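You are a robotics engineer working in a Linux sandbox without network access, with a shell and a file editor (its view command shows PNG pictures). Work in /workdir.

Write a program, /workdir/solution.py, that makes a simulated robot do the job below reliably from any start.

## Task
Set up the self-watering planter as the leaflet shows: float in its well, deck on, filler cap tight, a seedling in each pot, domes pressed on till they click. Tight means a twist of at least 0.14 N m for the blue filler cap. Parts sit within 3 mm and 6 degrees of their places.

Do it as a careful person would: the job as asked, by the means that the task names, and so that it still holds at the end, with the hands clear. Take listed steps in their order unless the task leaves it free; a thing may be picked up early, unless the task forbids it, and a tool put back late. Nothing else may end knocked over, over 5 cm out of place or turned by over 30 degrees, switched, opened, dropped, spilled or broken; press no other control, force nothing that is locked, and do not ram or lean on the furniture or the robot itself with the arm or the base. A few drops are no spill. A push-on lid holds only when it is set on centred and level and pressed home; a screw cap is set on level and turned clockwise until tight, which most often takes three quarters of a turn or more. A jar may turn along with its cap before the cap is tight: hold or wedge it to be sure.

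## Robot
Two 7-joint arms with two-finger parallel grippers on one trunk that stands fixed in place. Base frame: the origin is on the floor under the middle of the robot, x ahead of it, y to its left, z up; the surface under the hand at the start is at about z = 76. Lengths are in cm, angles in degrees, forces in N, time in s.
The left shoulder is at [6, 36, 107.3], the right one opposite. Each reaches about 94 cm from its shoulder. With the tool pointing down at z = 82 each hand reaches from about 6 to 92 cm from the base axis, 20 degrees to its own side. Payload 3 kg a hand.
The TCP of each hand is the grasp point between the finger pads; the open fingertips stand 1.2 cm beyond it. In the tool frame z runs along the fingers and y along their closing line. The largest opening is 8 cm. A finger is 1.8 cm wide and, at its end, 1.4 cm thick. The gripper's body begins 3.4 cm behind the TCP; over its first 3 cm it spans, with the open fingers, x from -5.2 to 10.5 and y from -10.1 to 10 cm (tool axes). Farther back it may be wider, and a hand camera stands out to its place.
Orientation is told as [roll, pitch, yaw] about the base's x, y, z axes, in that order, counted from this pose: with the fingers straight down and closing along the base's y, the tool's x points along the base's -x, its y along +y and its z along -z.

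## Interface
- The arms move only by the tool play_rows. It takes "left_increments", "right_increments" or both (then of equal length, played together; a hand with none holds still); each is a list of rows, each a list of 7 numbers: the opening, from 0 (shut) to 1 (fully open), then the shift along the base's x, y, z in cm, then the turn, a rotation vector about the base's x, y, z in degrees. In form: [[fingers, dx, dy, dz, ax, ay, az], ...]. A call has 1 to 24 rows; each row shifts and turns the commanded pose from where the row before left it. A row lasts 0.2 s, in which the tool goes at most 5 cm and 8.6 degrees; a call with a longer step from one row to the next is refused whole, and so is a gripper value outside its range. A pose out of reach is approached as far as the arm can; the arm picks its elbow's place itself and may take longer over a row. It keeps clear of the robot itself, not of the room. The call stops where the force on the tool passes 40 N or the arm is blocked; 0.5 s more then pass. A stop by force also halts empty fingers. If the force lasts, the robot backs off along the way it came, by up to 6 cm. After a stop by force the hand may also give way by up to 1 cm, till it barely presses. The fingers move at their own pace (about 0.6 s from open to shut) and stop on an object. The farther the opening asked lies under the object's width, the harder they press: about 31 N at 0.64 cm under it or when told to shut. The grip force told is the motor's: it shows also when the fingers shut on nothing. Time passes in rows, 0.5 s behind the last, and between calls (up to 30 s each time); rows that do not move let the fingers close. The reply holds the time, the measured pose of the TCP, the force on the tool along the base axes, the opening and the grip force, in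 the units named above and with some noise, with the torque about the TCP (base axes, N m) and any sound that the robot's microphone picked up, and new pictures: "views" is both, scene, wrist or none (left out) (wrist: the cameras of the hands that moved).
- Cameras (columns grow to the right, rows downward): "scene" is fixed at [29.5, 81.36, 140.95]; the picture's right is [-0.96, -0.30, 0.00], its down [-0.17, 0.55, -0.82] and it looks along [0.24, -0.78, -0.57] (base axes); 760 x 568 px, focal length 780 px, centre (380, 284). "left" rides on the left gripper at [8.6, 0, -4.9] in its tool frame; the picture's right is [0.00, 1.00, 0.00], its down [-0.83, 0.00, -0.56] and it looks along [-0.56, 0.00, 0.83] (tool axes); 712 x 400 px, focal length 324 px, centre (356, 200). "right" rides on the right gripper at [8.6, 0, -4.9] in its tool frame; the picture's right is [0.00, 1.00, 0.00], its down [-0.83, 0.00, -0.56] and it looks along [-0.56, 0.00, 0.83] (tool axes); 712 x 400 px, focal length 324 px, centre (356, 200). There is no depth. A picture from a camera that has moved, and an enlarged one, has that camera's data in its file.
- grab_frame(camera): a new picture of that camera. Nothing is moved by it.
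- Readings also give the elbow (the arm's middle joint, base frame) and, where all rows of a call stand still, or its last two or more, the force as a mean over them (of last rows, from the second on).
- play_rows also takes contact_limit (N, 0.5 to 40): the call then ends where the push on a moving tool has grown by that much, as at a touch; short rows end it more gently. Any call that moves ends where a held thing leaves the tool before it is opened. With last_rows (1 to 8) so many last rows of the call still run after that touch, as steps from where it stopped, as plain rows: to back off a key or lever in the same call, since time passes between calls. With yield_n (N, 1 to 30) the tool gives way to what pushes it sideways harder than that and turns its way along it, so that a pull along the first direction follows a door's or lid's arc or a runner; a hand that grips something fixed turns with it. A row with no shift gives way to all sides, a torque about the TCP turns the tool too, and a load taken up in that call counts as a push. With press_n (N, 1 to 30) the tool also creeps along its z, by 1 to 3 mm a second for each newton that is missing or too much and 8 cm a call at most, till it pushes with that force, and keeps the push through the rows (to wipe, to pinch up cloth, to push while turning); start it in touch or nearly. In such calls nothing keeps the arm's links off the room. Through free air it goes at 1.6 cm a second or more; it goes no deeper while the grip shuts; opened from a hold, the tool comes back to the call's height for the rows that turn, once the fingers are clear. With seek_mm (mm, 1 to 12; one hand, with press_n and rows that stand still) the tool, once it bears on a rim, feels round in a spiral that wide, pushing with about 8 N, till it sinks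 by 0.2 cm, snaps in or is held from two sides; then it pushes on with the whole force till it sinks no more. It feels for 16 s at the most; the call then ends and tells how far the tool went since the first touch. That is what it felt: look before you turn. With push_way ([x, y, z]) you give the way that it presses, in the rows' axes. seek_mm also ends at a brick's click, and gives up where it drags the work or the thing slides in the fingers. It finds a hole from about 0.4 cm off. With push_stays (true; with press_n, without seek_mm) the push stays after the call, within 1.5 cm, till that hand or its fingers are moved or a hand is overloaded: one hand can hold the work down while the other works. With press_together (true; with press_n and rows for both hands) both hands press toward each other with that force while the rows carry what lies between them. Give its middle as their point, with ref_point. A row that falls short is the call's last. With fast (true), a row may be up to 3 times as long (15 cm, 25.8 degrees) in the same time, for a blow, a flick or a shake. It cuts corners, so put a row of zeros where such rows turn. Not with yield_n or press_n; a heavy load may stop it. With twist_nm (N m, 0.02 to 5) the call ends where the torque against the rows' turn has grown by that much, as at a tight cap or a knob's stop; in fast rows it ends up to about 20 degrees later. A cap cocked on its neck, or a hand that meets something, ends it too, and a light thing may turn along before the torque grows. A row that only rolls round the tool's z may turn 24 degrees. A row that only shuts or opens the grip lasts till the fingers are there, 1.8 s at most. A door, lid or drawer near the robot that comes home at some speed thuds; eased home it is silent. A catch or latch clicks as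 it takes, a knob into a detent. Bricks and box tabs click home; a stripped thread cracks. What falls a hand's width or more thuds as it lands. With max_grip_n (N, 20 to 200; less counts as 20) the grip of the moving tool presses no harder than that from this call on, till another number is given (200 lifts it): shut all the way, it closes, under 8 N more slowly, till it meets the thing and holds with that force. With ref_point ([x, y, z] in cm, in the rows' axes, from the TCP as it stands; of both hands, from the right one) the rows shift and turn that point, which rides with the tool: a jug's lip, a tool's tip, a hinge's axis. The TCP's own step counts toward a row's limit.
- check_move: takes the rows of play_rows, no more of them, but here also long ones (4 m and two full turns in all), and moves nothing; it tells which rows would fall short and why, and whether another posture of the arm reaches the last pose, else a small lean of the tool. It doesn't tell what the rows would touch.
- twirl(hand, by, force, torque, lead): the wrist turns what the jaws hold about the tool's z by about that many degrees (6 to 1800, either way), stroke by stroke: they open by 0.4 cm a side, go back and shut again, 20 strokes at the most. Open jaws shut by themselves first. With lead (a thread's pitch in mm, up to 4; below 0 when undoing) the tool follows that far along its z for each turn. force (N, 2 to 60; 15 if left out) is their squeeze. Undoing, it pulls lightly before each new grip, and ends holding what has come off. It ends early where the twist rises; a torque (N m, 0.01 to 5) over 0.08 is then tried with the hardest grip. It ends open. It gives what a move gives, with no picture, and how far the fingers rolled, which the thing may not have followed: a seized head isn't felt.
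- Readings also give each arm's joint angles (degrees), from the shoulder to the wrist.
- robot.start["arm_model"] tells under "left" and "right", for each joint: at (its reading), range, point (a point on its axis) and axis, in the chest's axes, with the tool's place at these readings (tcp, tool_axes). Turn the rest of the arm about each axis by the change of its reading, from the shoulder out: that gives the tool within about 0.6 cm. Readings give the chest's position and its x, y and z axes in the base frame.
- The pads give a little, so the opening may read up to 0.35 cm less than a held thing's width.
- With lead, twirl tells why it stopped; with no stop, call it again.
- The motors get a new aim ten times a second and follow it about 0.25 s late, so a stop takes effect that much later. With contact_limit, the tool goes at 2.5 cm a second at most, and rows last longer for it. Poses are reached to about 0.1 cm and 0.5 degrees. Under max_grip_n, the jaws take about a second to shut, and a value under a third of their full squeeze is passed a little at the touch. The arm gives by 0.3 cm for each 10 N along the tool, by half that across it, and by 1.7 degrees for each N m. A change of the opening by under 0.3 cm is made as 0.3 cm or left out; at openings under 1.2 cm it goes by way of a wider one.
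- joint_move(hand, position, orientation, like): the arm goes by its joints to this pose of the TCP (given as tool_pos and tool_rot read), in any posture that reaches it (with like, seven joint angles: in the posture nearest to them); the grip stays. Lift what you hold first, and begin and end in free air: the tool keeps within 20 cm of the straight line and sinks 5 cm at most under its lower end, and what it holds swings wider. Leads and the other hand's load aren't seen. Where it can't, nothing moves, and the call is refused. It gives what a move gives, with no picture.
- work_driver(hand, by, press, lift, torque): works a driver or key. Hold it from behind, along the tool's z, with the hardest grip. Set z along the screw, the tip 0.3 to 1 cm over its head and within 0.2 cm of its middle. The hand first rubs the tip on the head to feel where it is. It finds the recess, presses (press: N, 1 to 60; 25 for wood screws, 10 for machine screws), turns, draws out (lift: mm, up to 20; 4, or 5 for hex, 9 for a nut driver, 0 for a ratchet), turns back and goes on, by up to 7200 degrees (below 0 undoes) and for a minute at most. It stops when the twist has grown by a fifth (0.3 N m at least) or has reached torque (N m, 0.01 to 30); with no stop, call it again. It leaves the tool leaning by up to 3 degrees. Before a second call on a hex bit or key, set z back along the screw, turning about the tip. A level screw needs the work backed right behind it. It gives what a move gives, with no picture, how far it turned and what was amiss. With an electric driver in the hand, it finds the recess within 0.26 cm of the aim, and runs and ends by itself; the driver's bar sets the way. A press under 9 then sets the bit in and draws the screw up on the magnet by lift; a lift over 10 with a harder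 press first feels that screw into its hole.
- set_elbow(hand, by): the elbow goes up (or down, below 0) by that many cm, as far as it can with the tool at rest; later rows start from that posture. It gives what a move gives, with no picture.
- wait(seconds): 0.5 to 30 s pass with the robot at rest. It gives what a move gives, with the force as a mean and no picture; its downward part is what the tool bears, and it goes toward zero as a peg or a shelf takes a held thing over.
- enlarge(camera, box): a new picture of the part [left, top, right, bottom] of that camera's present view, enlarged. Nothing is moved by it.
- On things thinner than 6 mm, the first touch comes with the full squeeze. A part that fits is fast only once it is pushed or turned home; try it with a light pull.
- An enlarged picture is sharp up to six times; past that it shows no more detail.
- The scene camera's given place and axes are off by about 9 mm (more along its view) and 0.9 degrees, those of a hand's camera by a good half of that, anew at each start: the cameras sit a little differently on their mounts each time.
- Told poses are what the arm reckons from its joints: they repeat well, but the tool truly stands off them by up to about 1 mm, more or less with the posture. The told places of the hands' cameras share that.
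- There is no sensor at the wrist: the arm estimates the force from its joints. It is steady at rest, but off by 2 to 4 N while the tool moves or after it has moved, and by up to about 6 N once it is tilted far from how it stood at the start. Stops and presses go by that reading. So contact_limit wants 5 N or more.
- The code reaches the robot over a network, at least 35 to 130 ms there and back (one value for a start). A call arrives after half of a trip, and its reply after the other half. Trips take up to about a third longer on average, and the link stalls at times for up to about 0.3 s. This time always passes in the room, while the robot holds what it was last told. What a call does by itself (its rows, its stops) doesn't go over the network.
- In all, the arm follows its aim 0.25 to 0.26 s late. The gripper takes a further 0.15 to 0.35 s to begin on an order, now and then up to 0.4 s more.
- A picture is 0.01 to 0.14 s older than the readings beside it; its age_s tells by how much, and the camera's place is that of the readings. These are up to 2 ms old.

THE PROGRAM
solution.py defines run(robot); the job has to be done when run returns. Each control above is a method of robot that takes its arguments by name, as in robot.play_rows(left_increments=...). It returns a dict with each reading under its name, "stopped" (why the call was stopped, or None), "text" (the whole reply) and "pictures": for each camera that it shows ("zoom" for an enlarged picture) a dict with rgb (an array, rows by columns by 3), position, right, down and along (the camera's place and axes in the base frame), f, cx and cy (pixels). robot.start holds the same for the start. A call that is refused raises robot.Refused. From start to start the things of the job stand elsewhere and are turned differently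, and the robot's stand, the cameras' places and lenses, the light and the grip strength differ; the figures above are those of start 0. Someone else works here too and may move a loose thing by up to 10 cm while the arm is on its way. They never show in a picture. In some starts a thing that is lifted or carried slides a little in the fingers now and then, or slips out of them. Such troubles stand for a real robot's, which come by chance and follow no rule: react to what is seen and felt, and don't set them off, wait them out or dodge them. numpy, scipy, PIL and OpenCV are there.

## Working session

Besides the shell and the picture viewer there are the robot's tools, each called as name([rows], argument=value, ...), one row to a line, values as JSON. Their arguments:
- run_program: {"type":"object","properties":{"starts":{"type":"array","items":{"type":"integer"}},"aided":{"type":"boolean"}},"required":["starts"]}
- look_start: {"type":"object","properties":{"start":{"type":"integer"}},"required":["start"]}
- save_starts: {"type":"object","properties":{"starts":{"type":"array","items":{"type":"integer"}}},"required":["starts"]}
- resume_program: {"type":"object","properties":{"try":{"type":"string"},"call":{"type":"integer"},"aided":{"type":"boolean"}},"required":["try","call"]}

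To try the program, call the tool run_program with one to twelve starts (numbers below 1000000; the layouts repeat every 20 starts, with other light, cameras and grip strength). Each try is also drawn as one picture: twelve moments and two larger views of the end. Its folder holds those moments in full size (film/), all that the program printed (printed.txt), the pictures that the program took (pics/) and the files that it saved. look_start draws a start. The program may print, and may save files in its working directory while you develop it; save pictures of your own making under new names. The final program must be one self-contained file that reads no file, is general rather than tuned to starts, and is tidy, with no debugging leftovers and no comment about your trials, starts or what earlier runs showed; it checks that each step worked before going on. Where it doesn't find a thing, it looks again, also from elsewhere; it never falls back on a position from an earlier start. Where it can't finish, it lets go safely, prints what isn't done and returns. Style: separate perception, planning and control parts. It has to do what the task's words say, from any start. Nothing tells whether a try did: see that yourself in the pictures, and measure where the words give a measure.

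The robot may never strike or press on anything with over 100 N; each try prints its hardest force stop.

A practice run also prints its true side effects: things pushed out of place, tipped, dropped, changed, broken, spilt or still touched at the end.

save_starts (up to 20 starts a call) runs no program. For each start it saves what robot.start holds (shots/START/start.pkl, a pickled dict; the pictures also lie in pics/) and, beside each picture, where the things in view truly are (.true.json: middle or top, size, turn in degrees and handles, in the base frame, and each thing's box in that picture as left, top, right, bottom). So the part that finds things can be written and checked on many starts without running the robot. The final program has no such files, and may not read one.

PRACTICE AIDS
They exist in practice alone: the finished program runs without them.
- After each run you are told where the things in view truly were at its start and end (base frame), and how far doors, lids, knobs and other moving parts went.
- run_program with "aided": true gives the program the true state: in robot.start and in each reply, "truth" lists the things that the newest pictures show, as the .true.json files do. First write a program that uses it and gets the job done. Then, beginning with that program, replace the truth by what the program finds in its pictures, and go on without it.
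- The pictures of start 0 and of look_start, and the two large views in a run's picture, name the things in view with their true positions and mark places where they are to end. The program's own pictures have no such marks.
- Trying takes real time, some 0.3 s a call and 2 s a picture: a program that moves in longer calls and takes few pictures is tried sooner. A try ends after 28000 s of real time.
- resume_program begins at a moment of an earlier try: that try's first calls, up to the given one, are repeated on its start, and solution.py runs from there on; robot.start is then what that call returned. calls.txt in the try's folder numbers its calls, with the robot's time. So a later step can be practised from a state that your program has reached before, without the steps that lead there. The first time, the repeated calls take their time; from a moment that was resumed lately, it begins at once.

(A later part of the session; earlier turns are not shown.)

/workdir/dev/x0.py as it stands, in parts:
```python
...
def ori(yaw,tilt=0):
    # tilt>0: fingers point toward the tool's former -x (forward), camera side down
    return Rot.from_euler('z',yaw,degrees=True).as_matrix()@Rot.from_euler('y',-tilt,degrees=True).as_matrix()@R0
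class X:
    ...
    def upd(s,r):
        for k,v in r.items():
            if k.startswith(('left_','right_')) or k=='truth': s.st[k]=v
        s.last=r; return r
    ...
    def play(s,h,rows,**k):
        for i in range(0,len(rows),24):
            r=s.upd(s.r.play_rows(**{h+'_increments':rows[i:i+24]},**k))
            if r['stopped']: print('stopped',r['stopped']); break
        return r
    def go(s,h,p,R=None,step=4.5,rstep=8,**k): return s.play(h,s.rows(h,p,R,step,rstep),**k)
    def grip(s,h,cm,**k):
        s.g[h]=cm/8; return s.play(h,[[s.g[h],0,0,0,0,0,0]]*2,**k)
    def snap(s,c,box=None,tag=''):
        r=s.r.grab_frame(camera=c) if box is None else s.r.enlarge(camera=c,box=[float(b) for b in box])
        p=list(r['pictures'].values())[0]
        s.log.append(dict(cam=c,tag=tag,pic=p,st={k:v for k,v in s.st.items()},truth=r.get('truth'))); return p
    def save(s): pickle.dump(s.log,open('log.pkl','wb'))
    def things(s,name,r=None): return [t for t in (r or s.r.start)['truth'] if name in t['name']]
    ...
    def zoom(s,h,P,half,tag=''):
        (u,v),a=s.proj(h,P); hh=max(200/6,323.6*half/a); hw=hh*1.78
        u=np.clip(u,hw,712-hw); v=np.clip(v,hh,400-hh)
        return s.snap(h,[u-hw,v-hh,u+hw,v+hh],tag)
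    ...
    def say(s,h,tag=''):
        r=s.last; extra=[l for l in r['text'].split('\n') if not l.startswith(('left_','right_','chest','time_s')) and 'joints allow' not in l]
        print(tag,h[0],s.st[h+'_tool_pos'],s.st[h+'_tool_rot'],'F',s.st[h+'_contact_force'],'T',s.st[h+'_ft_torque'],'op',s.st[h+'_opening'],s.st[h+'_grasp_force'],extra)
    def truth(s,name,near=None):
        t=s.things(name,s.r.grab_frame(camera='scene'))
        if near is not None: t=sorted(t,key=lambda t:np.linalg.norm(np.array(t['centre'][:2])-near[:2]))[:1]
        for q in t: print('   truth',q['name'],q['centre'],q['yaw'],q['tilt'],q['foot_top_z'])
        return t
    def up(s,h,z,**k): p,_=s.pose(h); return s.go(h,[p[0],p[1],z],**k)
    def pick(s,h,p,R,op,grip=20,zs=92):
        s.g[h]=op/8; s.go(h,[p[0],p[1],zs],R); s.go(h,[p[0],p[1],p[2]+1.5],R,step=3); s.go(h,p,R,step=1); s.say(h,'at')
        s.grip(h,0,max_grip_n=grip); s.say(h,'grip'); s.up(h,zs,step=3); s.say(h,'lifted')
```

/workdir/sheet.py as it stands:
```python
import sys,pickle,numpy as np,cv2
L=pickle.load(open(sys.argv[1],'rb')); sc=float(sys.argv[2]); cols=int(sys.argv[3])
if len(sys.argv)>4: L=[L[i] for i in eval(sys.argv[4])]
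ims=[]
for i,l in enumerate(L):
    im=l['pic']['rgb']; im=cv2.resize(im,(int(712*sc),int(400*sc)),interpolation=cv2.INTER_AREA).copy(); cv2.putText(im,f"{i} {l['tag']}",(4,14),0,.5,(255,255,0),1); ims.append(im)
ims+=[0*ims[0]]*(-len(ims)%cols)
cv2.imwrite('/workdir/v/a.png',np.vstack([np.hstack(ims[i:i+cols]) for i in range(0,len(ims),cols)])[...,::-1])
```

resume_program(try="runs/005_start8", call=95, aided=true)

```text
start 8: the program ran to its end; ended at 133 s after 60 calls; force stops 0; side effects: sow cap is still touched; picture: runs/006_start8/film.png
truly, at the start (base frame, cm): white planter trough middle [61.3, 10.0, 80.0], turned -90.0 degrees; cork float middle [81.1, -8.5, 78.8], turned 33.0 degrees; green planter deck middle [72.3, 10.0, 79.3], turned -90.0 degrees; small clay pot middle [54.8, 40.7, 78.0], turned 60.0 degrees; basil seedling plug middle [58.6, 26.7, 80.4], turned 96.0 degrees; small clay pot middle [63.0, 37.8, 79.1], turned 115.0 degrees; basil seedling plug middle [66.5, 29.0, 80.4], turned -90.0 degrees; small clay pot middle [73.7, 36.2, 79.1], turned -90.0 degrees; basil seedling plug middle [73.7, 29.0, 80.4], turned -90.0 degrees; clear dome middle [59.3, -16.2, 79.4], turned -90.0 degrees; clear dome middle [66.5, -16.2, 79.4], turned -90.0 degrees; clear dome middle [81.4, -14.9, 78.3], turned -58.0 degrees; blue filler cap middle [68.9, -6.5, 77.8], turned 54.0 degrees; coffee pot middle [67.0, -31.3, 80.5], turned 90.0 degrees; potting work board middle [66.5, 10.0, 77.1], turned -90.0 degrees; soda bottle middle [92.0, -11.0, 85.7], turned 90.0 degrees
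truly, at the end (base frame, cm): white planter trough middle [61.3, 10.0, 80.0], turned -89.0 degrees; green planter deck middle [61.3, 10.1, 83.5], turned -89.0 degrees; small clay pot middle [54.8, 40.7, 78.0], turned 60.0 degrees; basil seedling plug middle [58.6, 26.7, 80.4], turned 96.0 degrees; small clay pot middle [63.0, 37.9, 79.1], turned 115.0 degrees; basil seedling plug middle [66.5, 29.1, 80.4], turned -90.0 degrees; small clay pot middle [73.7, 36.3, 79.1], turned -90.0 degrees; basil seedling plug middle [73.7, 29.1, 80.4], turned -90.0 degrees; clear dome middle [59.3, -16.2, 79.4], turned -90.0 degrees; clear dome middle [66.5, -16.1, 79.4], turned -90.0 degrees; clear dome middle [81.4, -14.9, 78.3], turned -58.0 degrees; blue filler cap middle [61.4, -0.3, 84.3], turned -131.0 degrees; potting work board middle [66.5, 10.1, 77.1], turned -90.0 degrees; soda bottle middle [92.0, -11.0, 85.7], turned 90.0 degrees; coffee pot middle [67.0, -31.3, 80.5], turned 90.0 degrees; planter leaflet middle [86.4, 30.6, 89.3], turned -90.0 degrees
regrip r [61.38, -0.35, 85.04] [0.0, 0.0, 60.2] F [1.1, 0.3, -0.5] T [0.03, 0.13, -0.05] op 3.19 27.0 []
turn r [61.37, -0.35, 85.02] [0.0, 0.0, 43.8] F [-0.5, 1.6, -1.4] T [-0.03, -0.12, -0.04] op 3.19 27.1 []
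      37.0 [83.6, 85.1] [61.4, 10.1, 80.0] -90.0
turn r [61.37, -0.33, 85.01] [0.0, 0.0, 28.0] F [-0.3, 0.9, -0.8] T [0.02, 0.09, -0.07] op 3.19 26.8 []
      21.0 [83.6, 85.1] [61.4, 10.1, 80.0] -90.0
turn r [61.37, -0.36, 85.0] [0.0, 0.1, 11.9] F [0.2, -0.1, -1.3] T [0.16, 0.02, 0.06] op 3.19 27.1 []
      5.0 [83.6, 85.1] [61.4, 10.1, 80.0] -90.0
turn r [61.37, -0.35, 84.98] [-0.1, 0.0, -3.9] F [0.0, 1.2, -0.2] T [0.06, -0.01, 0.07] op 3.19 26.8 []
      -11.0 [83.6, 85.1] [61.4, 10.1, 80.0] -90.0
turn r [61.35, -0.35, 84.97] [-0.1, 0.0, -20.1] F [2.9, -0.5, -1.7] T [-0.07, 0.06, 0.0] op 3.19 27.0 []
      -27.0 [83.5, 85.0] [61.4, 10.1, 80.0] -90.0
turn r [61.34, -0.36, 85.04] [0.0, 0.0, -36.0] F [-0.7, 0.5, -2.0] T [0.02, 0.05, 0.0] op 3.19 26.7 []
      -43.0 [83.6, 85.1] [61.4, 10.1, 80.0] -90.0
turn r [61.34, -0.35, 84.98] [0.1, -0.1, -51.9] F [-0.1, 1.9, -1.5] T [-0.16, -0.01, -0.01] op 3.19 27.0 []
      -59.0 [83.5, 85.1] [61.4, 10.1, 80.0] -90.0
turn r [61.32, -0.36, 84.97] [0.1, -0.1, -67.8] F [-0.6, 0.6, -1.0] T [-0.08, 0.06, 0.03] op 3.19 26.6 []
      -75.0 [83.5, 85.0] [61.4, 10.1, 80.0] -90.0
turn r [61.36, -0.35, 84.99] [0.0, -0.1, -83.7] F [-0.6, 0.1, -0.9] T [0.07, 0.02, 0.0] op 3.19 27.0 []
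      -91.0 [83.5, 85.1] [61.4, 10.1, 80.0] -90.0
turn r [61.3, -0.35, 84.97] [0.1, -0.1, -99.8] F [0.8, -0.3, -1.3] T [0.06, 0.09, 0.01] op 3.19 26.5 []
      -107.0 [83.5, 85.1] [61.3, 10.1, 80.0] -90.0
turn r [61.34, -0.37, 84.97] [0.1, 0.1, -116.0] F [0.7, 1.8, -0.4] T [-0.12, 0.12, -0.03] op 3.19 27.1 []
      -123.0 [83.5, 85.1] [61.3, 10.1, 80.0] -90.0
turn r [61.34, -0.44, 85.03] [0.4, -0.1, -124.0] F [0.8, -2.9, -1.9] T [-0.01, -0.08, 0.04] op 3.19 26.6 []
      -131.0 [83.6, 85.1] [61.3, 10.0, 80.0] -89.0
turn r [61.38, -0.42, 85.03] [0.4, -0.1, -123.9] F [0.2, -1.1, -1.5] T [-0.17, -0.07, 0.04] op 3.19 27.0 []
      -131.0 [83.6, 85.1] [61.3, 10.0, 80.0] -89.0
turn r [61.38, -0.42, 85.03] [0.4, -0.1, -123.9] F [0.1, -1.0, -1.6] T [-0.17, -0.09, 0.05] op 3.19 27.2 []
      -131.0 [83.6, 85.1] [61.3, 10.0, 80.0] -89.0
```

```bash
cd /workdir; cat > dev/e5.py <<'E'
def run(robot):
    robot.start.update(robot.wait(seconds=.5)); x=X(robot)
    h='right'; x.g[h]=0
    x.grip(h,4.5,max_grip_n=200); x.go(h,[61.39,-.37,85.0],ori(0))
    for i in range(5):
        x.upd(robot.twirl(hand=h,by=360,force=25,torque=.2,lead=3)); x.say(h,'twirl')
        r=robot.grab_frame(camera='scene')
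        for n in('cap','trough','deck'):
            for t in x.things(n,r): print('     ',n,t['centre'],t['yaw'],t['tilt'])
E
cat dev/x0.py dev/e5.py > solution.py
```

```text
(no output)
```

resume_program(try="runs/005_start8", call=95, aided=true)

```text
start 8: the program ran to its end; ended at 176 s after 13 calls; force stops 0; side effects: none; picture: runs/007_start8/film.png
truly, at the start (base frame, cm): white planter trough middle [61.3, 10.0, 80.0], turned -90.0 degrees; cork float middle [81.1, -8.5, 78.8], turned 33.0 degrees; green planter deck middle [72.3, 10.0, 79.3], turned -90.0 degrees; small clay pot middle [54.8, 40.7, 78.0], turned 60.0 degrees; basil seedling plug middle [58.6, 26.7, 80.4], turned 96.0 degrees; small clay pot middle [63.0, 37.8, 79.1], turned 115.0 degrees; basil seedling plug middle [66.5, 29.0, 80.4], turned -90.0 degrees; small clay pot middle [73.7, 36.2, 79.1], turned -90.0 degrees; basil seedling plug middle [73.7, 29.0, 80.4], turned -90.0 degrees; clear dome middle [59.3, -16.2, 79.4], turned -90.0 degrees; clear dome middle [66.5, -16.2, 79.4], turned -90.0 degrees; clear dome middle [81.4, -14.9, 78.3], turned -58.0 degrees; blue filler cap middle [68.9, -6.5, 77.8], turned 54.0 degrees; coffee pot middle [67.0, -31.3, 80.5], turned 90.0 degrees; potting work board middle [66.5, 10.0, 77.1], turned -90.0 degrees; soda bottle middle [92.0, -11.0, 85.7], turned 90.0 degrees
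truly, at the end (base frame, cm): white planter trough middle [61.3, 10.1, 80.0], turned -90.0 degrees; green planter deck middle [61.2, 10.1, 83.4], turned -90.0 degrees; small clay pot middle [54.8, 40.7, 78.0], turned 60.0 degrees; basil seedling plug middle [58.6, 26.7, 80.4], turned 96.0 degrees; small clay pot middle [63.0, 37.8, 79.1], turned 115.0 degrees; basil seedling plug middle [66.5, 29.0, 80.4], turned -90.0 degrees; small clay pot middle [73.7, 36.3, 79.1], turned -90.0 degrees; basil seedling plug middle [73.7, 29.1, 80.4], turned -90.0 degrees; clear dome middle [66.5, -16.2, 79.4], turned -90.0 degrees; clear dome middle [81.4, -14.9, 78.3], turned -58.0 degrees; blue filler cap middle [61.3, -0.3, 84.1], turned 56.0 degrees; potting work board middle [66.5, 10.0, 77.1], turned -90.0 degrees; soda bottle middle [92.0, -11.0, 85.7], turned 90.0 degrees; coffee pot middle [67.0, -31.3, 80.5], turned 90.0 degrees; planter leaflet middle [86.4, 30.6, 89.3], turned -90.0 degrees; soda siphon stand middle [96.2, 2.0, 98.0], turned -90.0 degrees
twirl r [61.25, -0.36, 84.65] [-0.3, -0.4, 66.6] F [0.5, 1.5, -0.6] T [-0.09, 0.01, -0.04] op 4.89 0.0 ['fingers rolled: 323.0', 'strokes: 5', 'stopped: the twist at the wrist rose to the torque asked for']
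      cap [61.3, -0.2, 84.1] 59.0 0
      trough [61.3, 10.1, 80.0] -90.0 0
      deck [61.3, 10.2, 83.4] -90.0 0
twirl r [61.22, -0.35, 84.65] [-0.3, -0.3, 61.4] F [-0.6, 1.3, -1.8] T [-0.01, -0.1, -0.06] op 4.91 0.1 ['fingers rolled: 2.0', 'strokes: 2', 'stopped: the twist at the wrist rose to the torque asked for']
      cap [61.3, -0.2, 84.1] 56.0 0
      trough [61.3, 10.1, 80.0] -90.0 0
      deck [61.2, 10.2, 83.4] -90.0 0
twirl r [61.24, -0.36, 84.65] [-0.2, -0.2, 56.5] F [-0.9, 0.4, 0.1] T [0.06, -0.12, 0.09] op 4.94 0.0 ['fingers rolled: 2.0', 'strokes: 2', 'stopped: the twist at the wrist rose to the torque asked for']
      cap [61.3, -0.3, 84.1] 57.0 0
      trough [61.3, 10.1, 80.0] -90.0 0
      deck [61.3, 10.1, 83.4] -90.0 0
twirl r [61.25, -0.37, 84.65] [-0.2, -0.2, 52.1] F [1.4, 1.3, -1.6] T [-0.08, 0.12, 0.01] op 5.02 0.1 ['fingers rolled: 2.0', 'strokes: 2', 'stopped: the twist at the wrist rose to the torque asked for']
      cap [61.3, -0.3, 84.1] 57.0 0
      trough [61.3, 10.1, 80.0] -90.0 0
      deck [61.3, 10.1, 83.4] -90.0 0
twirl r [61.24, -0.36, 84.67] [-0.2, -0.2, 46.5] F [0.8, 2.0, -1.0] T [-0.04, 0.12, -0.05] op 5.0 0.1 ['fingers rolled: 2.0', 'strokes: 2', 'stopped: the twist at the wrist rose to the torque asked for']
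      cap [61.3, -0.3, 84.1] 56.0 0
      trough [61.3, 10.1, 80.0] -90.0 0
      deck [61.2, 10.1, 83.4] -90.0 0
```

```bash
cd /workdir; tail -14 runs/007_start8/calls.txt | head -5; cat > dev/e6.py <<'E'
def run(robot):
    robot.start.update(robot.wait(seconds=.5)); x=X(robot)
    h='right'
    for tq in (.25,.3,.35,.4,.5,.6,.8):
        x.upd(robot.twirl(hand=h,by=20,force=25,torque=tq,lead=3)); print(tq,x.last['text'].split('\n')[-3:])
        r=robot.grab_frame(camera='scene')
        print('   ',[(n,t['centre'],t['yaw']) for n in('cap','trough','deck') for t in x.things(n,r)])
        if abs(x.things('trough',r)[0]['yaw']+90)>5: break
E
cat dev/x0.py dev/e6.py > solution.py
```

```text
95 85.9 s play_rows
96 86.9 s wait
97 88.1 s play_rows
98 88.8 s play_rows
99 126.2 s twirl
```

resume_program(try="runs/007_start8", call=99, aided=true)

```text
start 8: the program ran to its end; ended at 192 s after 11 calls; force stops 0; side effects: none; picture: runs/008_start8/film.png
truly, at the start (base frame, cm): white planter trough middle [61.3, 10.0, 80.0], turned -90.0 degrees; cork float middle [81.1, -8.5, 78.8], turned 33.0 degrees; green planter deck middle [72.3, 10.0, 79.3], turned -90.0 degrees; small clay pot middle [54.8, 40.7, 78.0], turned 60.0 degrees; basil seedling plug middle [58.6, 26.7, 80.4], turned 96.0 degrees; small clay pot middle [63.0, 37.8, 79.1], turned 115.0 degrees; basil seedling plug middle [66.5, 29.0, 80.4], turned -90.0 degrees; small clay pot middle [73.7, 36.2, 79.1], turned -90.0 degrees; basil seedling plug middle [73.7, 29.0, 80.4], turned -90.0 degrees; clear dome middle [59.3, -16.2, 79.4], turned -90.0 degrees; clear dome middle [66.5, -16.2, 79.4], turned -90.0 degrees; clear dome middle [81.4, -14.9, 78.3], turned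 -58.0 degrees; blue filler cap middle [68.9, -6.5, 77.8], turned 54.0 degrees; coffee pot middle [67.0, -31.3, 80.5], turned 90.0 degrees; potting work board middle [66.5, 10.0, 77.1], turned -90.0 degrees; soda bottle middle [92.0, -11.0, 85.7], turned 90.0 degrees
truly, at the end (base frame, cm): white planter trough middle [63.9, 9.8, 80.0], turned -105.0 degrees; green planter deck middle [63.9, 9.8, 83.4], turned -105.0 degrees; small clay pot middle [54.8, 40.7, 78.0], turned 60.0 degrees; basil seedling plug middle [58.6, 26.7, 80.4], turned 96.0 degrees; small clay pot middle [63.0, 37.8, 79.1], turned 115.0 degrees; basil seedling plug middle [66.5, 29.0, 80.4], turned -90.0 degrees; small clay pot middle [73.7, 36.3, 79.1], turned -90.0 degrees; basil seedling plug middle [73.7, 29.1, 80.4], turned -90.0 degrees; clear dome middle [59.3, -16.2, 79.4], turned -90.0 degrees; clear dome middle [66.5, -16.2, 79.4], turned -90.0 degrees; clear dome middle [81.4, -14.9, 78.3], turned -58.0 degrees; blue filler cap middle [61.2, -0.3, 84.1], turned 40.0 degrees; potting work board middle [66.5, 10.0, 77.1], turned -90.0 degrees; soda bottle middle [92.0, -11.0, 85.7], turned 90.0 degrees; coffee pot middle [67.0, -31.3, 80.5], turned 90.0 degrees; planter leaflet middle [86.4, 30.6, 89.3], turned -90.0 degrees
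0.25 ['fingers rolled: 2.0', 'strokes: 2', 'stopped: the twist at the wrist rose to the torque asked for']
    [('cap', [61.3, -0.3, 84.1], 55.0), ('trough', [61.3, 10.1, 80.0], -90.0), ('deck', [61.3, 10.1, 83.4], -90.0)]
0.3 ['fingers rolled: 8.0', 'strokes: 2', 'stopped: the twist at the wrist rose to the torque asked for']
    [('cap', [61.3, -0.3, 84.1], 55.0), ('trough', [61.3, 10.1, 80.0], -90.0), ('deck', [61.2, 10.1, 83.4], -90.0)]
0.35 ['fingers rolled: 2.0', 'strokes: 2', 'stopped: the twist at the wrist rose to the torque asked for']
    [('cap', [61.3, -0.3, 84.1], 55.0), ('trough', [61.3, 10.1, 80.0], -90.0), ('deck', [61.3, 10.1, 83.4], -90.0)]
0.4 ['fingers rolled: 1.0', 'strokes: 2', 'stopped: the twist at the wrist rose to the torque asked for']
    [('cap', [61.3, -0.4, 84.1], 55.0), ('trough', [61.3, 10.1, 80.0], -90.0), ('deck', [61.2, 10.0, 83.4], -90.0)]
0.5 ['fingers rolled: 8.0', 'strokes: 2', 'stopped: the twist at the wrist rose to the torque asked for']
    [('cap', [61.2, -0.3, 84.1], 40.0), ('trough', [63.9, 9.8, 80.0], -105.0), ('deck', [63.9, 9.8, 83.4], -105.0)]
```

```bash
cd /workdir
cat > dev/e7.py <<'E'
def run(robot):
    robot.start.update(robot.wait(seconds=.5)); x=X(robot)
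    h='right'; x.up(h,95); x.go(h,[50,-35,100],ori(0))
    h='left'; H=[np.array([61.3,10.12-d]) for d in(-8.8,-2.4,4.0)]
    pots=[[54.75,40.67,76],[63,37.82,77.1],[73.7,36.25,77.1]]; plugs=[[58.6,26.7,77.1],[66.5,29.05,77.1],[73.7,29.05,77.1]]
    for i,(p,q) in enumerate(zip(pots,H)):
        x.pick(h,np.add(p,[0,0,4.35]),ori(0),6.5,grip=20); 
        if i==0: x.snap(h,[206,200,506,400],'held pot')
        x.go(h,[*q,92],ori(-90 if i else 0)); x.go(h,[*q,86],step=2); x.go(h,[*q,83.6],step=.4,contact_limit=6); x.say(h,'down'); x.grip(h,5.6); x.up(h,92); x.truth('pot',q)
    for i,(p,q) in enumerate(zip(plugs,H)):
        x.pick(h,np.add(p,[0,0,4.9]),ori(0),5,grip=20); 
        if i==0: x.snap(h,[206,200,506,400],'held plug')
        x.go(h,[*q,94],ori(0)); x.go(h,[*q,87],step=2); x.go(h,[*q,84.3],step=.4,contact_limit=6); x.say(h,'down');x.truth('plug',q); x.grip(h,4.4); x.up(h,94); x.truth('plug',q)
    x.go(h,[55,25,94],ori(0)); x.snap(h,tag='plugs');x.zoom(h,[*H[0],84],4,'plug in')
    x.go(h,[45,45,104],ori(0))
    x.save()
E
cat dev/x0.py dev/e7.py > solution.py
```

```text
(no output)
```

resume_program(try="runs/007_start8", call=99, aided=true)

```text
start 8: the program ran to its end; ended at 228 s after 78 calls; force stops 2, the hardest at 57 N; side effects: none; picture: runs/009_start8/film.png
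truly, at the start (base frame, cm): white planter trough middle [61.3, 10.0, 80.0], turned -90.0 degrees; cork float middle [81.1, -8.5, 78.8], turned 33.0 degrees; green planter deck middle [72.3, 10.0, 79.3], turned -90.0 degrees; small clay pot middle [54.8, 40.7, 78.0], turned 60.0 degrees; basil seedling plug middle [58.6, 26.7, 80.4], turned 96.0 degrees; small clay pot middle [63.0, 37.8, 79.1], turned 115.0 degrees; basil seedling plug middle [66.5, 29.0, 80.4], turned -90.0 degrees; small clay pot middle [73.7, 36.2, 79.1], turned -90.0 degrees; basil seedling plug middle [73.7, 29.0, 80.4], turned -90.0 degrees; clear dome middle [59.3, -16.2, 79.4], turned -90.0 degrees; clear dome middle [66.5, -16.2, 79.4], turned -90.0 degrees; clear dome middle [81.4, -14.9, 78.3], turned -58.0 degrees; blue filler cap middle [68.9, -6.5, 77.8], turned 54.0 degrees; coffee pot middle [67.0, -31.3, 80.5], turned 90.0 degrees; potting work board middle [66.5, 10.0, 77.1], turned -90.0 degrees; soda bottle middle [92.0, -11.0, 85.7], turned 90.0 degrees
truly, at the end (base frame, cm): white planter trough middle [61.3, 10.1, 80.0], turned -90.0 degrees; green planter deck middle [61.3, 10.2, 83.4], turned -90.0 degrees; small clay pot middle [61.2, 19.0, 81.9], turned 60.0 degrees; basil seedling plug middle [61.1, 19.0, 83.6], turned 98.0 degrees; small clay pot middle [61.3, 12.5, 81.9], turned 25.0 degrees; basil seedling plug middle [61.3, 12.5, 83.6], turned -90.0 degrees; small clay pot middle [61.3, 6.2, 81.9], turned -180.0 degrees; basil seedling plug middle [61.3, 6.1, 83.6], turned -90.0 degrees; clear dome middle [59.3, -16.2, 79.4], turned -90.0 degrees; clear dome middle [66.5, -16.1, 79.4], turned -90.0 degrees; clear dome middle [81.4, -14.9, 78.3], turned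 -58.0 degrees; blue filler cap middle [61.3, -0.2, 84.1], turned 59.0 degrees; coffee pot middle [67.0, -31.3, 80.5], turned 90.0 degrees; music box lid middle [66.8, -68.0, 84.0], turned to -0.0 degrees (shut 0.0, open 100.0); candle snuffer middle [67.7, 71.3, 78.2], turned -92.0 degrees; coffee mill crank middle [89.0, -43.3, 86.1], turned to 0.0 degrees (shut 0.0, open 360.0)
truly, parts that move: soda stand head slides from 0 (shut) to 150 (open) mm: 0 at the start, 0 to 0 on the way, 0 at the end; coffee mill crank turns from 0 (shut) to 360 (open) degrees: 0 at the start, 0 to 0 on the way, 0 at the end; music box lid turns from 0 (shut) to 100 (open) degrees: -0 at the start, -0 to -0 on the way, -0 at the end

down l [61.26, 18.84, 87.04] [0.2, 0.0, -0.1] F [2.2, 2.8, -0.6] T [-0.36, 0.28, 0.08] op 2.18 16.4 ['stops so far: 2, the hardest at 57 N', "stopped in row 2 (left hand): the force on the tool changed by as much as was asked; the commanded pose now lies on the row's line, as far along as the tool got"]
   truth basil seedling plug [61.1, 18.9, 83.6] 98.0 2 [80.3, 87.0]
   truth basil seedling plug [61.1, 19.0, 83.6] 98.0 0 [80.3, 86.9]
at l [66.48, 29.11, 82.12] [0.0, -0.2, -0.1] F [0.5, 2.5, 0.9] T [-0.24, 0.01, 0.25] op 5.0 0.2 ['stops so far: 2, the hardest at 57 N']
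grip l [66.48, 29.11, 82.12] [0.0, -0.2, -0.1] F [0.5, 2.5, 0.9] T [-0.23, 0.01, 0.25] op 3.21 16.5 ['stops so far: 2, the hardest at 57 N']
lifted l [66.5, 29.08, 92.03] [0.0, -0.2, 0.0] F [0.8, 1.9, 0.5] T [-0.32, -0.04, 0.02] op 3.21 16.1 ['stops so far: 2, the hardest at 57 N']
stopped stopped in row 6 (left hand): the force on the tool changed by as much as was asked; the commanded pose now lies on the row's line, as far along as the tool got
down l [61.37, 12.54, 85.32] [-0.1, 0.2, 0.1] F [0.2, 2.3, 1.1] T [-0.23, -0.11, 0.08] op 3.21 16.2 ['stops so far: 2, the hardest at 57 N', "stopped in row 6 (left hand): the force on the tool changed by as much as was asked; the commanded pose now lies on the row's line, as far along as the tool got"]
   truth basil seedling plug [61.4, 12.6, 83.6] -90.0 1 [80.3, 86.9]
   truth basil seedling plug [61.3, 12.5, 83.6] -90.0 0 [80.3, 86.9]
at l [73.73, 29.02, 82.03] [0.3, 0.0, 0.0] F [0.0, 1.4, 2.3] T [-0.22, 0.04, 0.07] op 5.02 0.1 ['stops so far: 2, the hardest at 57 N']
grip l [73.72, 29.03, 82.01] [0.3, 0.0, 0.0] F [-0.1, 1.6, 2.2] T [-0.23, 0.03, 0.08] op 3.21 18.5 ['stops so far: 2, the hardest at 57 N']
lifted l [73.69, 29.01, 91.99] [0.3, 0.1, 0.0] F [1.2, 1.2, 0.5] T [-0.07, -0.09, 0.05] op 3.21 18.1 ['stops so far: 2, the hardest at 57 N']
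stopped stopped in row 6 (left hand): the force on the tool changed by as much as was asked; the commanded pose now lies on the row's line, as far along as the tool got
down l [61.32, 6.09, 85.21] [-0.3, 0.1, 0.3] F [1.5, 1.1, 2.4] T [-0.13, 0.16, 0.06] op 3.21 18.2 ['stops so far: 2, the hardest at 57 N', "stopped in row 6 (left hand): the force on the tool changed by as much as was asked; the commanded pose now lies on the row's line, as far along as the tool got"]
   truth basil seedling plug [61.3, 6.1, 83.6] -90.0 1 [80.3, 86.9]
   truth basil seedling plug [61.3, 6.1, 83.6] -90.0 0 [80.3, 86.9]
```

```bash
cd /workdir; R=$(ls -d runs/* | tail -1); grep -v "^stopped\|^at\|^lifted" $R/printed.txt | cut -c1-150; python3 sheet.py $R/log.pkl .8 2; tail -1 $R/calls.txt
```

```text
grip l [54.78, 40.72, 80.39] [-0.1, -0.5, 0.0] F [0.7, 1.1, 0.2] T [-0.19, 0.01, 0.09] op 4.62 16.3 []
down l [61.31, 18.91, 84.28] [0.0, -0.3, 0.0] F [1.1, 1.6, 0.7] T [-0.18, 0.0, 0.13] op 4.62 16.5 ["stopped in row 6 (left hand): the force on the too
   truth small clay pot [61.3, 18.9, 81.9] 60.0 0 [79.9, 83.9]
grip l [62.97, 37.84, 81.49] [0.1, -0.3, 0.0] F [1.0, 1.2, 0.7] T [-0.18, 0.04, 0.08] op 4.56 16.0 []
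down l [61.33, 12.53, 84.29] [-0.2, 0.2, -89.7] F [2.8, -0.1, 0.6] T [-0.17, 0.13, -0.17] op 4.56 16.2 ["stopped in row 6 (left hand): the force on th
   truth small clay pot [61.3, 12.5, 81.9] 25.0 0 [79.9, 83.9]
grip l [73.69, 36.25, 81.41] [0.0, -0.2, 0.0] F [0.6, 1.9, -0.6] T [-0.23, -0.08, 0.11] op 4.64 16.2 []
down l [61.27, 6.11, 84.2] [0.0, 0.1, -89.7] F [-0.6, 2.6, 1.2] T [-0.34, -0.21, 0.08] op 4.64 16.2 ["stopped in row 7 (left hand): the force on the t
   truth small clay pot [61.3, 6.2, 81.9] -180.0 0 [79.9, 83.9]
grip l [58.82, 26.67, 83.95] [-1.6, -0.1, -0.3] F [-0.2, 1.3, -0.7] T [-0.25, 0.0, 0.11] op 2.18 16.2 ['stops so far: 2, the hardest at 57 N']
down l [61.26, 18.84, 87.04] [0.2, 0.0, -0.1] F [2.2, 2.8, -0.6] T [-0.36, 0.28, 0.08] op 2.18 16.4 ['stops so far: 2, the hardest at 57 N', "stopped 
   truth basil seedling plug [61.1, 18.9, 83.6] 98.0 2 [80.3, 87.0]
   truth basil seedling plug [61.1, 19.0, 83.6] 98.0 0 [80.3, 86.9]
grip l [66.48, 29.11, 82.12] [0.0, -0.2, -0.1] F [0.5, 2.5, 0.9] T [-0.23, 0.01, 0.25] op 3.21 16.5 ['stops so far: 2, the hardest at 57 N']
down l [61.37, 12.54, 85.32] [-0.1, 0.2, 0.1] F [0.2, 2.3, 1.1] T [-0.23, -0.11, 0.08] op 3.21 16.2 ['stops so far: 2, the hardest at 57 N', "stopped 
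   truth basil seedling plug [61.4, 12.6, 83.6] -90.0 1 [80.3, 86.9]
   truth basil seedling plug [61.3, 12.5, 83.6] -90.0 0 [80.3, 86.9]
grip l [73.72, 29.03, 82.01] [0.3, 0.0, 0.0] F [-0.1, 1.6, 2.2] T [-0.23, 0.03, 0.08] op 3.21 18.5 ['stops so far: 2, the hardest at 57 N']
down l [61.32, 6.09, 85.21] [-0.3, 0.1, 0.3] F [1.5, 1.1, 2.4] T [-0.13, 0.16, 0.06] op 3.21 18.2 ['stops so far: 2, the hardest at 57 N', "stopped in
   truth basil seedling plug [61.3, 6.1, 83.6] -90.0 1 [80.3, 86.9]
   truth basil seedling plug [61.3, 6.1, 83.6] -90.0 0 [80.3, 86.9]
177 227.5 s play_rows
```

View /workdir/v/a.png

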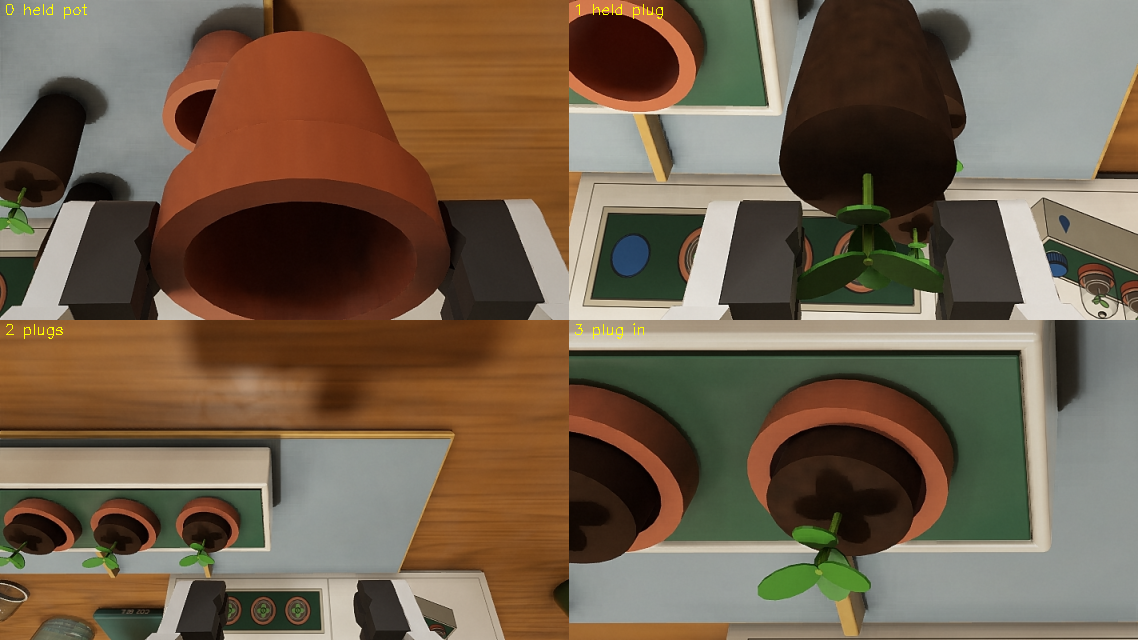

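```bash
cd /workdir
cat > dev/e8.py <<'E'
def run(robot):
    robot.start.update(robot.wait(seconds=.5)); x=X(robot)
    h='right'; H=[np.array(d) for d in([61.22,18.98],[61.3,12.53],[61.3,6.17])]
    D=[[59.3,-16.2,77.1],[66.5,-16.15,77.1],[81.4,-14.9,76]]
    for i,(p,q) in enumerate(zip(D,H)):
        x.pick(h,np.add(p,[0,0,2.2]),ori(0),6.6,grip=20); 
        if i==0: x.snap(h,[206,200,506,400],'held dome')
        q=q+[[0,0],[.15,0],[.3,0]][i]
        x.go(h,[*q,94],ori(-90)); x.go(h,[*q,88],step=2);
        if i==0: x.snap(h,[186,180,526,400],'over')
        x.go(h,[*q,85],step=.4,contact_limit=5); x.say(h,'down'); x.truth('dome',q)
        if i==0:
            for f in (6,10,14,18,22,26):
                x.play(h,[[0,0,0,0,0,0,0]]*6,press_n=f); x.say(h,'press%d'%f); x.truth('dome',q)
                if 'click' in x.last['text']: break
            x.grip(h,6); x.up(h,94); x.truth('dome',q)
        else:
            x.grip(h,6); x.up(h,91.5); x.truth('dome',q); x.grip(h,0); x.go(h,[*q,88],step=.4,contact_limit=5); x.say(h,'touch')
            for f in (6,10,14,18,22,26,30):
                x.play(h,[[0,0,0,0,0,0,0]]*6,press_n=f); x.say(h,'press%d'%f); x.truth('dome',q)
                if 'click' in x.last['text']: break
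            x.up(h,94); x.truth('dome',q)
    x.g[h]=1;x.go(h,[55,12,95],ori(0)); x.snap(h,tag='domes')
    for q in H: x.zoom(h,[*q,85.5],4,'dome on')
    x.save()
E
cat dev/x0.py dev/e8.py > solution.py
```

```text
(no output)
```

resume_program(try="runs/009_start8", call=177, aided=true)

```text
start 8: the program ran to its end; ended at 335 s after 92 calls; force stops 2, the hardest at 57 N; side effects: none; picture: runs/010_start8/film.png
truly, at the start (base frame, cm): white planter trough middle [61.3, 10.0, 80.0], turned -90.0 degrees; cork float middle [81.1, -8.5, 78.8], turned 33.0 degrees; green planter deck middle [72.3, 10.0, 79.3], turned -90.0 degrees; small clay pot middle [54.8, 40.7, 78.0], turned 60.0 degrees; basil seedling plug middle [58.6, 26.7, 80.4], turned 96.0 degrees; small clay pot middle [63.0, 37.8, 79.1], turned 115.0 degrees; basil seedling plug middle [66.5, 29.0, 80.4], turned -90.0 degrees; small clay pot middle [73.7, 36.2, 79.1], turned -90.0 degrees; basil seedling plug middle [73.7, 29.0, 80.4], turned -90.0 degrees; clear dome middle [59.3, -16.2, 79.4], turned -90.0 degrees; clear dome middle [66.5, -16.2, 79.4], turned -90.0 degrees; clear dome middle [81.4, -14.9, 78.3], turned -58.0 degrees; blue filler cap middle [68.9, -6.5, 77.8], turned 54.0 degrees; coffee pot middle [67.0, -31.3, 80.5], turned 90.0 degrees; potting work board middle [66.5, 10.0, 77.1], turned -90.0 degrees; soda bottle middle [92.0, -11.0, 85.7], turned 90.0 degrees
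truly, at the end (base frame, cm): white planter trough middle [61.4, 10.2, 80.0], turned -90.0 degrees; green planter deck middle [61.4, 10.3, 83.4], turned -90.0 degrees; small clay pot middle [61.4, 19.1, 81.9], turned 57.0 degrees; basil seedling plug middle [61.5, 19.1, 83.6], turned 97.0 degrees; small clay pot middle [61.5, 12.6, 81.9], turned 25.0 degrees; basil seedling plug middle [61.6, 12.7, 83.6], turned -90.0 degrees; small clay pot middle [61.5, 6.3, 81.9], turned -180.0 degrees; basil seedling plug middle [61.5, 6.2, 83.6], turned -90.0 degrees; clear dome middle [61.4, 19.1, 86.3], turned -179.0 degrees; clear dome middle [61.5, 12.6, 86.3], turned 180.0 degrees; clear dome middle [61.5, 6.3, 86.3], turned -156.0 degrees; blue filler cap middle [61.4, -0.1, 84.1], turned 58.0 degrees; potting work board middle [66.5, 10.1, 77.1], turned -90.0 degrees; planter leaflet middle [86.4, 30.6, 89.3], turned -90.0 degrees; candle snuffer middle [67.7, 71.3, 78.2], turned -92.0 degrees; lighter trigger middle [61.5, 75.6, 78.8], slid to -0.0 (shut 0.0, open 0.3)
truly, parts that move: soda stand head slides from 0 (shut) to 150 (open) mm: 0 at the start, 0 to 0 on the way, 0 at the end; coffee mill crank turns from 0 (shut) to 360 (open) degrees: 0 at the start, 0 to 0 on the way, 0 at the end; lighter trigger slides from 0 (shut) to 3 (open) mm: -0 at the start, -0 to -0 on the way, -0 at the end
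as was asked; the commanded pose now lies on the row's line, as far along as the tool got
down r [61.57, 6.27, 87.14] [-0.1, -0.3, -89.6] F [-0.9, 1.7, -1.8] T [-0.14, -0.09, 0.02] op 4.75 17.9 ['stops so far: 2, the hardest at 57 N', "stopped in row 4 (right hand): the force on the tool changed by as much as was asked; the commanded pose now lies on the row's line, as far along as the tool got"]
   truth clear dome [61.6, 6.4, 87.2] -149.0 1 [84.8, 89.6]
   truth clear dome [61.4, 6.3, 86.4] -156.0 0 [84.0, 88.7]
stopped stopped in row 6 (right hand): the force on the tool changed by as much as was asked; the commanded pose now lies on the row's line, as far along as the tool got
touch r [61.62, 6.2, 89.91] [-0.1, -0.3, -89.6] F [0.6, 0.6, 0.7] T [-0.06, 0.1, 0.08] op 0.0 12.6 ['stops so far: 2, the hardest at 57 N', "stopped in row 6 (right hand): the force on the tool changed by as much as was asked; the commanded pose now lies on the row's line, as far along as the tool got"]
press6 r [61.64, 6.21, 89.9] [-0.1, -0.2, -89.6] F [-0.2, 0.0, 5.9] T [-0.05, 0.12, 0.08] op 0.0 12.6 ['stops so far: 2, the hardest at 57 N']
   truth clear dome [61.4, 6.3, 86.4] -156.0 0 [84.0, 88.7]
press10 r [61.71, 6.24, 89.91] [-0.1, -0.2, -89.6] F [-1.4, -0.5, 9.6] T [-0.08, 0.16, 0.07] op 0.0 12.4 ['stops so far: 2, the hardest at 57 N']
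   truth clear dome [61.4, 6.3, 86.4] -156.0 1 [84.0, 88.7]
press14 r [61.69, 6.24, 89.9] [0.1, -0.1, -89.6] F [-1.4, 0.1, 14.0] T [-0.12, 0.11, 0.09] op 0.0 12.6 ['stops so far: 2, the hardest at 57 N']
   truth clear dome [61.4, 6.3, 86.3] -156.0 0 [84.0, 88.7]
press18 r [61.71, 6.24, 89.79] [0.0, -0.1, -89.6] F [-4.0, -1.1, 18.5] T [-0.21, 0.23, 0.09] op 0.0 12.3 ['heard: snap', 'stops so far: 2, the hardest at 57 N']
   truth clear dome [61.5, 6.3, 86.3] -156.0 0 [83.9, 88.6]
press22 r [61.73, 6.24, 89.79] [0.1, 0.0, -89.6] F [-2.6, 0.2, 21.2] T [-0.22, 0.25, 0.1] op 0.0 12.8 ['stops so far: 2, the hardest at 57 N']
   truth clear dome [61.5, 6.3, 86.3] -156.0 0 [83.9, 88.6]
press26 r [61.75, 6.25, 89.79] [0.1, 0.1, -89.6] F [-4.4, -0.7, 27.0] T [-0.22, 0.28, 0.09] op 0.0 12.8 ['stops so far: 2, the hardest at 57 N']
   truth clear dome [61.5, 6.3, 86.2] -156.0 0 [83.9, 88.6]
press30 r [61.76, 6.27, 89.78] [0.1, 0.1, -89.6] F [-5.7, -1.4, 30.7] T [-0.24, 0.3, 0.1] op 0.0 12.5 ['stops so far: 2, the hardest at 57 N']
   truth clear dome [61.5, 6.4, 86.2] -156.0 0 [83.9, 88.6]
   truth clear dome [61.5, 6.3, 86.3] -156.0 0 [83.9, 88.6]
```

```bash
cd /workdir; R=$(ls -d runs/* | tail -1); grep -v "^stopped\|^at\|^lifted" $R/printed.txt | sed "s/'stops so far[^']*'//; s/stopped in row.*//" | cut -c1-170; python3 sheet.py $R/log.pkl .7 3; tail -1 $R/calls.txt
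```

```text
grip r [59.23, -16.18, 79.27] [0.2, 0.2, -0.2] F [1.0, 1.3, -0.3] T [-0.01, 0.16, -0.02] op 4.6 15.8 []
down r [61.32, 18.93, 86.21] [0.2, 0.0, -89.9] F [0.7, 1.7, 0.3] T [-0.08, 0.1, 0.08] op 4.77 17.6 [, "
   truth clear dome [61.3, 19.0, 86.4] -180.0 0 [84.0, 88.7]
press6 r [61.28, 18.98, 86.18] [0.3, 0.1, -89.8] F [-0.2, 0.5, 6.0] T [-0.07, 0.1, 0.07] op 4.77 17.4 []
   truth clear dome [61.3, 19.0, 86.4] -180.0 0 [84.0, 88.7]
press10 r [61.29, 18.98, 86.17] [0.4, 0.2, -89.8] F [0.5, 0.5, 10.4] T [-0.03, 0.1, 0.07] op 4.77 18.3 []
   truth clear dome [61.3, 19.0, 86.4] -180.0 0 [84.0, 88.7]
press14 r [61.32, 18.99, 86.16] [0.4, 0.3, -89.8] F [-1.3, -0.6, 13.7] T [-0.05, 0.12, 0.06] op 4.77 17.2 []
   truth clear dome [61.3, 19.0, 86.3] -179.0 0 [84.0, 88.7]
press18 r [61.32, 18.99, 86.03] [0.4, 0.3, -89.8] F [0.0, -1.3, 18.6] T [-0.09, 0.33, 0.07] op 4.77 17.3 ['heard: snap', ]
   truth clear dome [61.3, 19.0, 86.2] -179.0 0 [83.9, 88.6]
press22 r [61.33, 19.01, 86.02] [0.5, 0.4, -89.8] F [-0.7, -2.1, 21.6] T [-0.06, 0.29, 0.06] op 4.77 17.8 []
   truth clear dome [61.3, 19.0, 86.2] -179.0 0 [83.9, 88.6]
press26 r [61.36, 19.08, 85.16] [0.3, 0.3, -89.8] F [-0.6, -0.3, 21.2] T [0.03, 0.19, 0.02] op 4.77 17.1 []
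   truth clear dome [61.3, 19.0, 86.2] -179.0 0 [83.9, 88.6]
   truth clear dome [61.3, 19.0, 86.3] -179.0 0 [83.9, 88.6]
grip r [66.44, -16.12, 79.35] [-0.2, -0.2, 0.2] F [-0.2, 1.1, -0.6] T [-0.11, 0.03, 0.07] op 4.6 16.5 []
down r [61.41, 12.5, 86.3] [0.2, -0.1, -90.2] F [0.7, 1.0, 1.1] T [-0.02, 0.17, -0.06] op 4.77 18.4 [, "
   truth clear dome [61.4, 12.6, 86.4] 180.0 0 [84.0, 88.8]
   truth clear dome [61.4, 12.6, 86.4] 180.0 0 [84.0, 88.7]
touch r [61.5, 12.56, 89.93] [0.3, -0.2, -90.2] F [-0.3, 1.7, -1.0] T [-0.1, -0.04, 0.04] op 0.0 21.1 [, "
press6 r [61.53, 12.54, 89.92] [0.3, 0.0, -90.2] F [0.3, 1.2, 5.1] T [-0.02, 0.11, 0.03] op 0.0 21.4 []
   truth clear dome [61.4, 12.5, 86.4] 180.0 0 [84.0, 88.7]
press10 r [61.52, 12.56, 89.91] [0.5, 0.0, -90.2] F [1.1, 1.2, 9.5] T [-0.15, 0.12, 0.04] op 0.0 21.5 []
   truth clear dome [61.4, 12.6, 86.4] 180.0 0 [84.0, 88.7]
press14 r [61.54, 12.6, 89.89] [0.5, 0.1, -90.2] F [0.2, 0.6, 13.0] T [-0.12, 0.1, 0.05] op 0.0 20.9 []
   truth clear dome [61.5, 12.6, 86.4] 180.0 0 [84.0, 88.7]
press18 r [61.55, 12.63, 89.88] [0.6, 0.1, -90.2] F [-0.4, 0.2, 18.1] T [-0.13, 0.12, 0.04] op 0.0 20.5 []
   truth clear dome [61.5, 12.6, 86.3] 180.0 0 [84.0, 88.7]
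press22 r [61.56, 12.61, 89.8] [0.5, 0.1, -90.2] F [-4.8, -0.3, 22.3] T [-0.27, 0.1, 0.0] op 0.0 21.1 ['heard: snap', ]
   truth clear dome [61.5, 12.6, 86.3] 180.0 0 [83.9, 88.6]
press26 r [61.57, 12.62, 89.79] [0.6, 0.2, -90.2] F [-4.1, -1.2, 27.2] T [-0.3, 0.11, 0.0] op 0.0 20.8 []
   truth clear dome [61.5, 12.6, 86.2] 180.0 0 [83.9, 88.6]
press30 r [61.58, 12.63, 89.79] [0.7, 0.3, -90.2] F [-3.5, 0.4, 30.2] T [-0.29, 0.12, -0.01] op 0.0 20.2 []
   truth clear dome [61.5, 12.6, 86.2] 180.0 0 [83.9, 88.6]
   truth clear dome [61.4, 12.6, 86.3] 180.0 0 [83.9, 88.6]
grip r [81.45, -14.84, 78.27] [-0.1, 0.0, -0.1] F [0.4, 1.8, -0.8] T [-0.11, 0.11, 0.04] op 4.6 15.7 []
down r [61.57, 6.27, 87.14] [-0.1, -0.3, -89.6] F [-0.9, 1.7, -1.8] T [-0.14, -0.09, 0.02] op 4.75 17.9 [, "
   truth clear dome [61.6, 6.4, 87.2] -149.0 1 [84.8, 89.6]
   truth clear dome [61.4, 6.3, 86.4] -156.0 0 [84.0, 88.7]
touch r [61.62, 6.2, 89.91] [-0.1, -0.3, -89.6] F [0.6, 0.6, 0.7] T [-0.06, 0.1, 0.08] op 0.0 12.6 [, "
press6 r [61.64, 6.21, 89.9] [-0.1, -0.2, -89.6] F [-0.2, 0.0, 5.9] T [-0.05, 0.12, 0.08] op 0.0 12.6 []
   truth clear dome [61.4, 6.3, 86.4] -156.0 0 [84.0, 88.7]
press10 r [61.71, 6.24, 89.91] [-0.1, -0.2, -89.6] F [-1.4, -0.5, 9.6] T [-0.08, 0.16, 0.07] op 0.0 12.4 []
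   truth clear dome [61.4, 6.3, 86.4] -156.0 1 [84.0, 88.7]
press14 r [61.69, 6.24, 89.9] [0.1, -0.1, -89.6] F [-1.4, 0.1, 14.0] T [-0.12, 0.11, 0.09] op 0.0 12.6 []
   truth clear dome [61.4, 6.3, 86.3] -156.0 0 [84.0, 88.7]
press18 r [61.71, 6.24, 89.79] [0.0, -0.1, -89.6] F [-4.0, -1.1, 18.5] T [-0.21, 0.23, 0.09] op 0.0 12.3 ['heard: snap', ]
   truth clear dome [61.5, 6.3, 86.3] -156.0 0 [83.9, 88.6]
press22 r [61.73, 6.24, 89.79] [0.1, 0.0, -89.6] F [-2.6, 0.2, 21.2] T [-0.22, 0.25, 0.1] op 0.0 12.8 []
   truth clear dome [61.5, 6.3, 86.3] -156.0 0 [83.9, 88.6]
press26 r [61.75, 6.25, 89.79] [0.1, 0.1, -89.6] F [-4.4, -0.7, 27.0] T [-0.22, 0.28, 0.09] op 0.0 12.8 []
   truth clear dome [61.5, 6.3, 86.2] -156.0 0 [83.9, 88.6]
press30 r [61.76, 6.27, 89.78] [0.1, 0.1, -89.6] F [-5.7, -1.4, 30.7] T [-0.24, 0.3, 0.1] op 0.0 12.5 []
   truth clear dome [61.5, 6.4, 86.2] -156.0 0 [83.9, 88.6]
   truth clear dome [61.5, 6.3, 86.3] -156.0 0 [83.9, 88.6]
269 334.6 s enlarge
```

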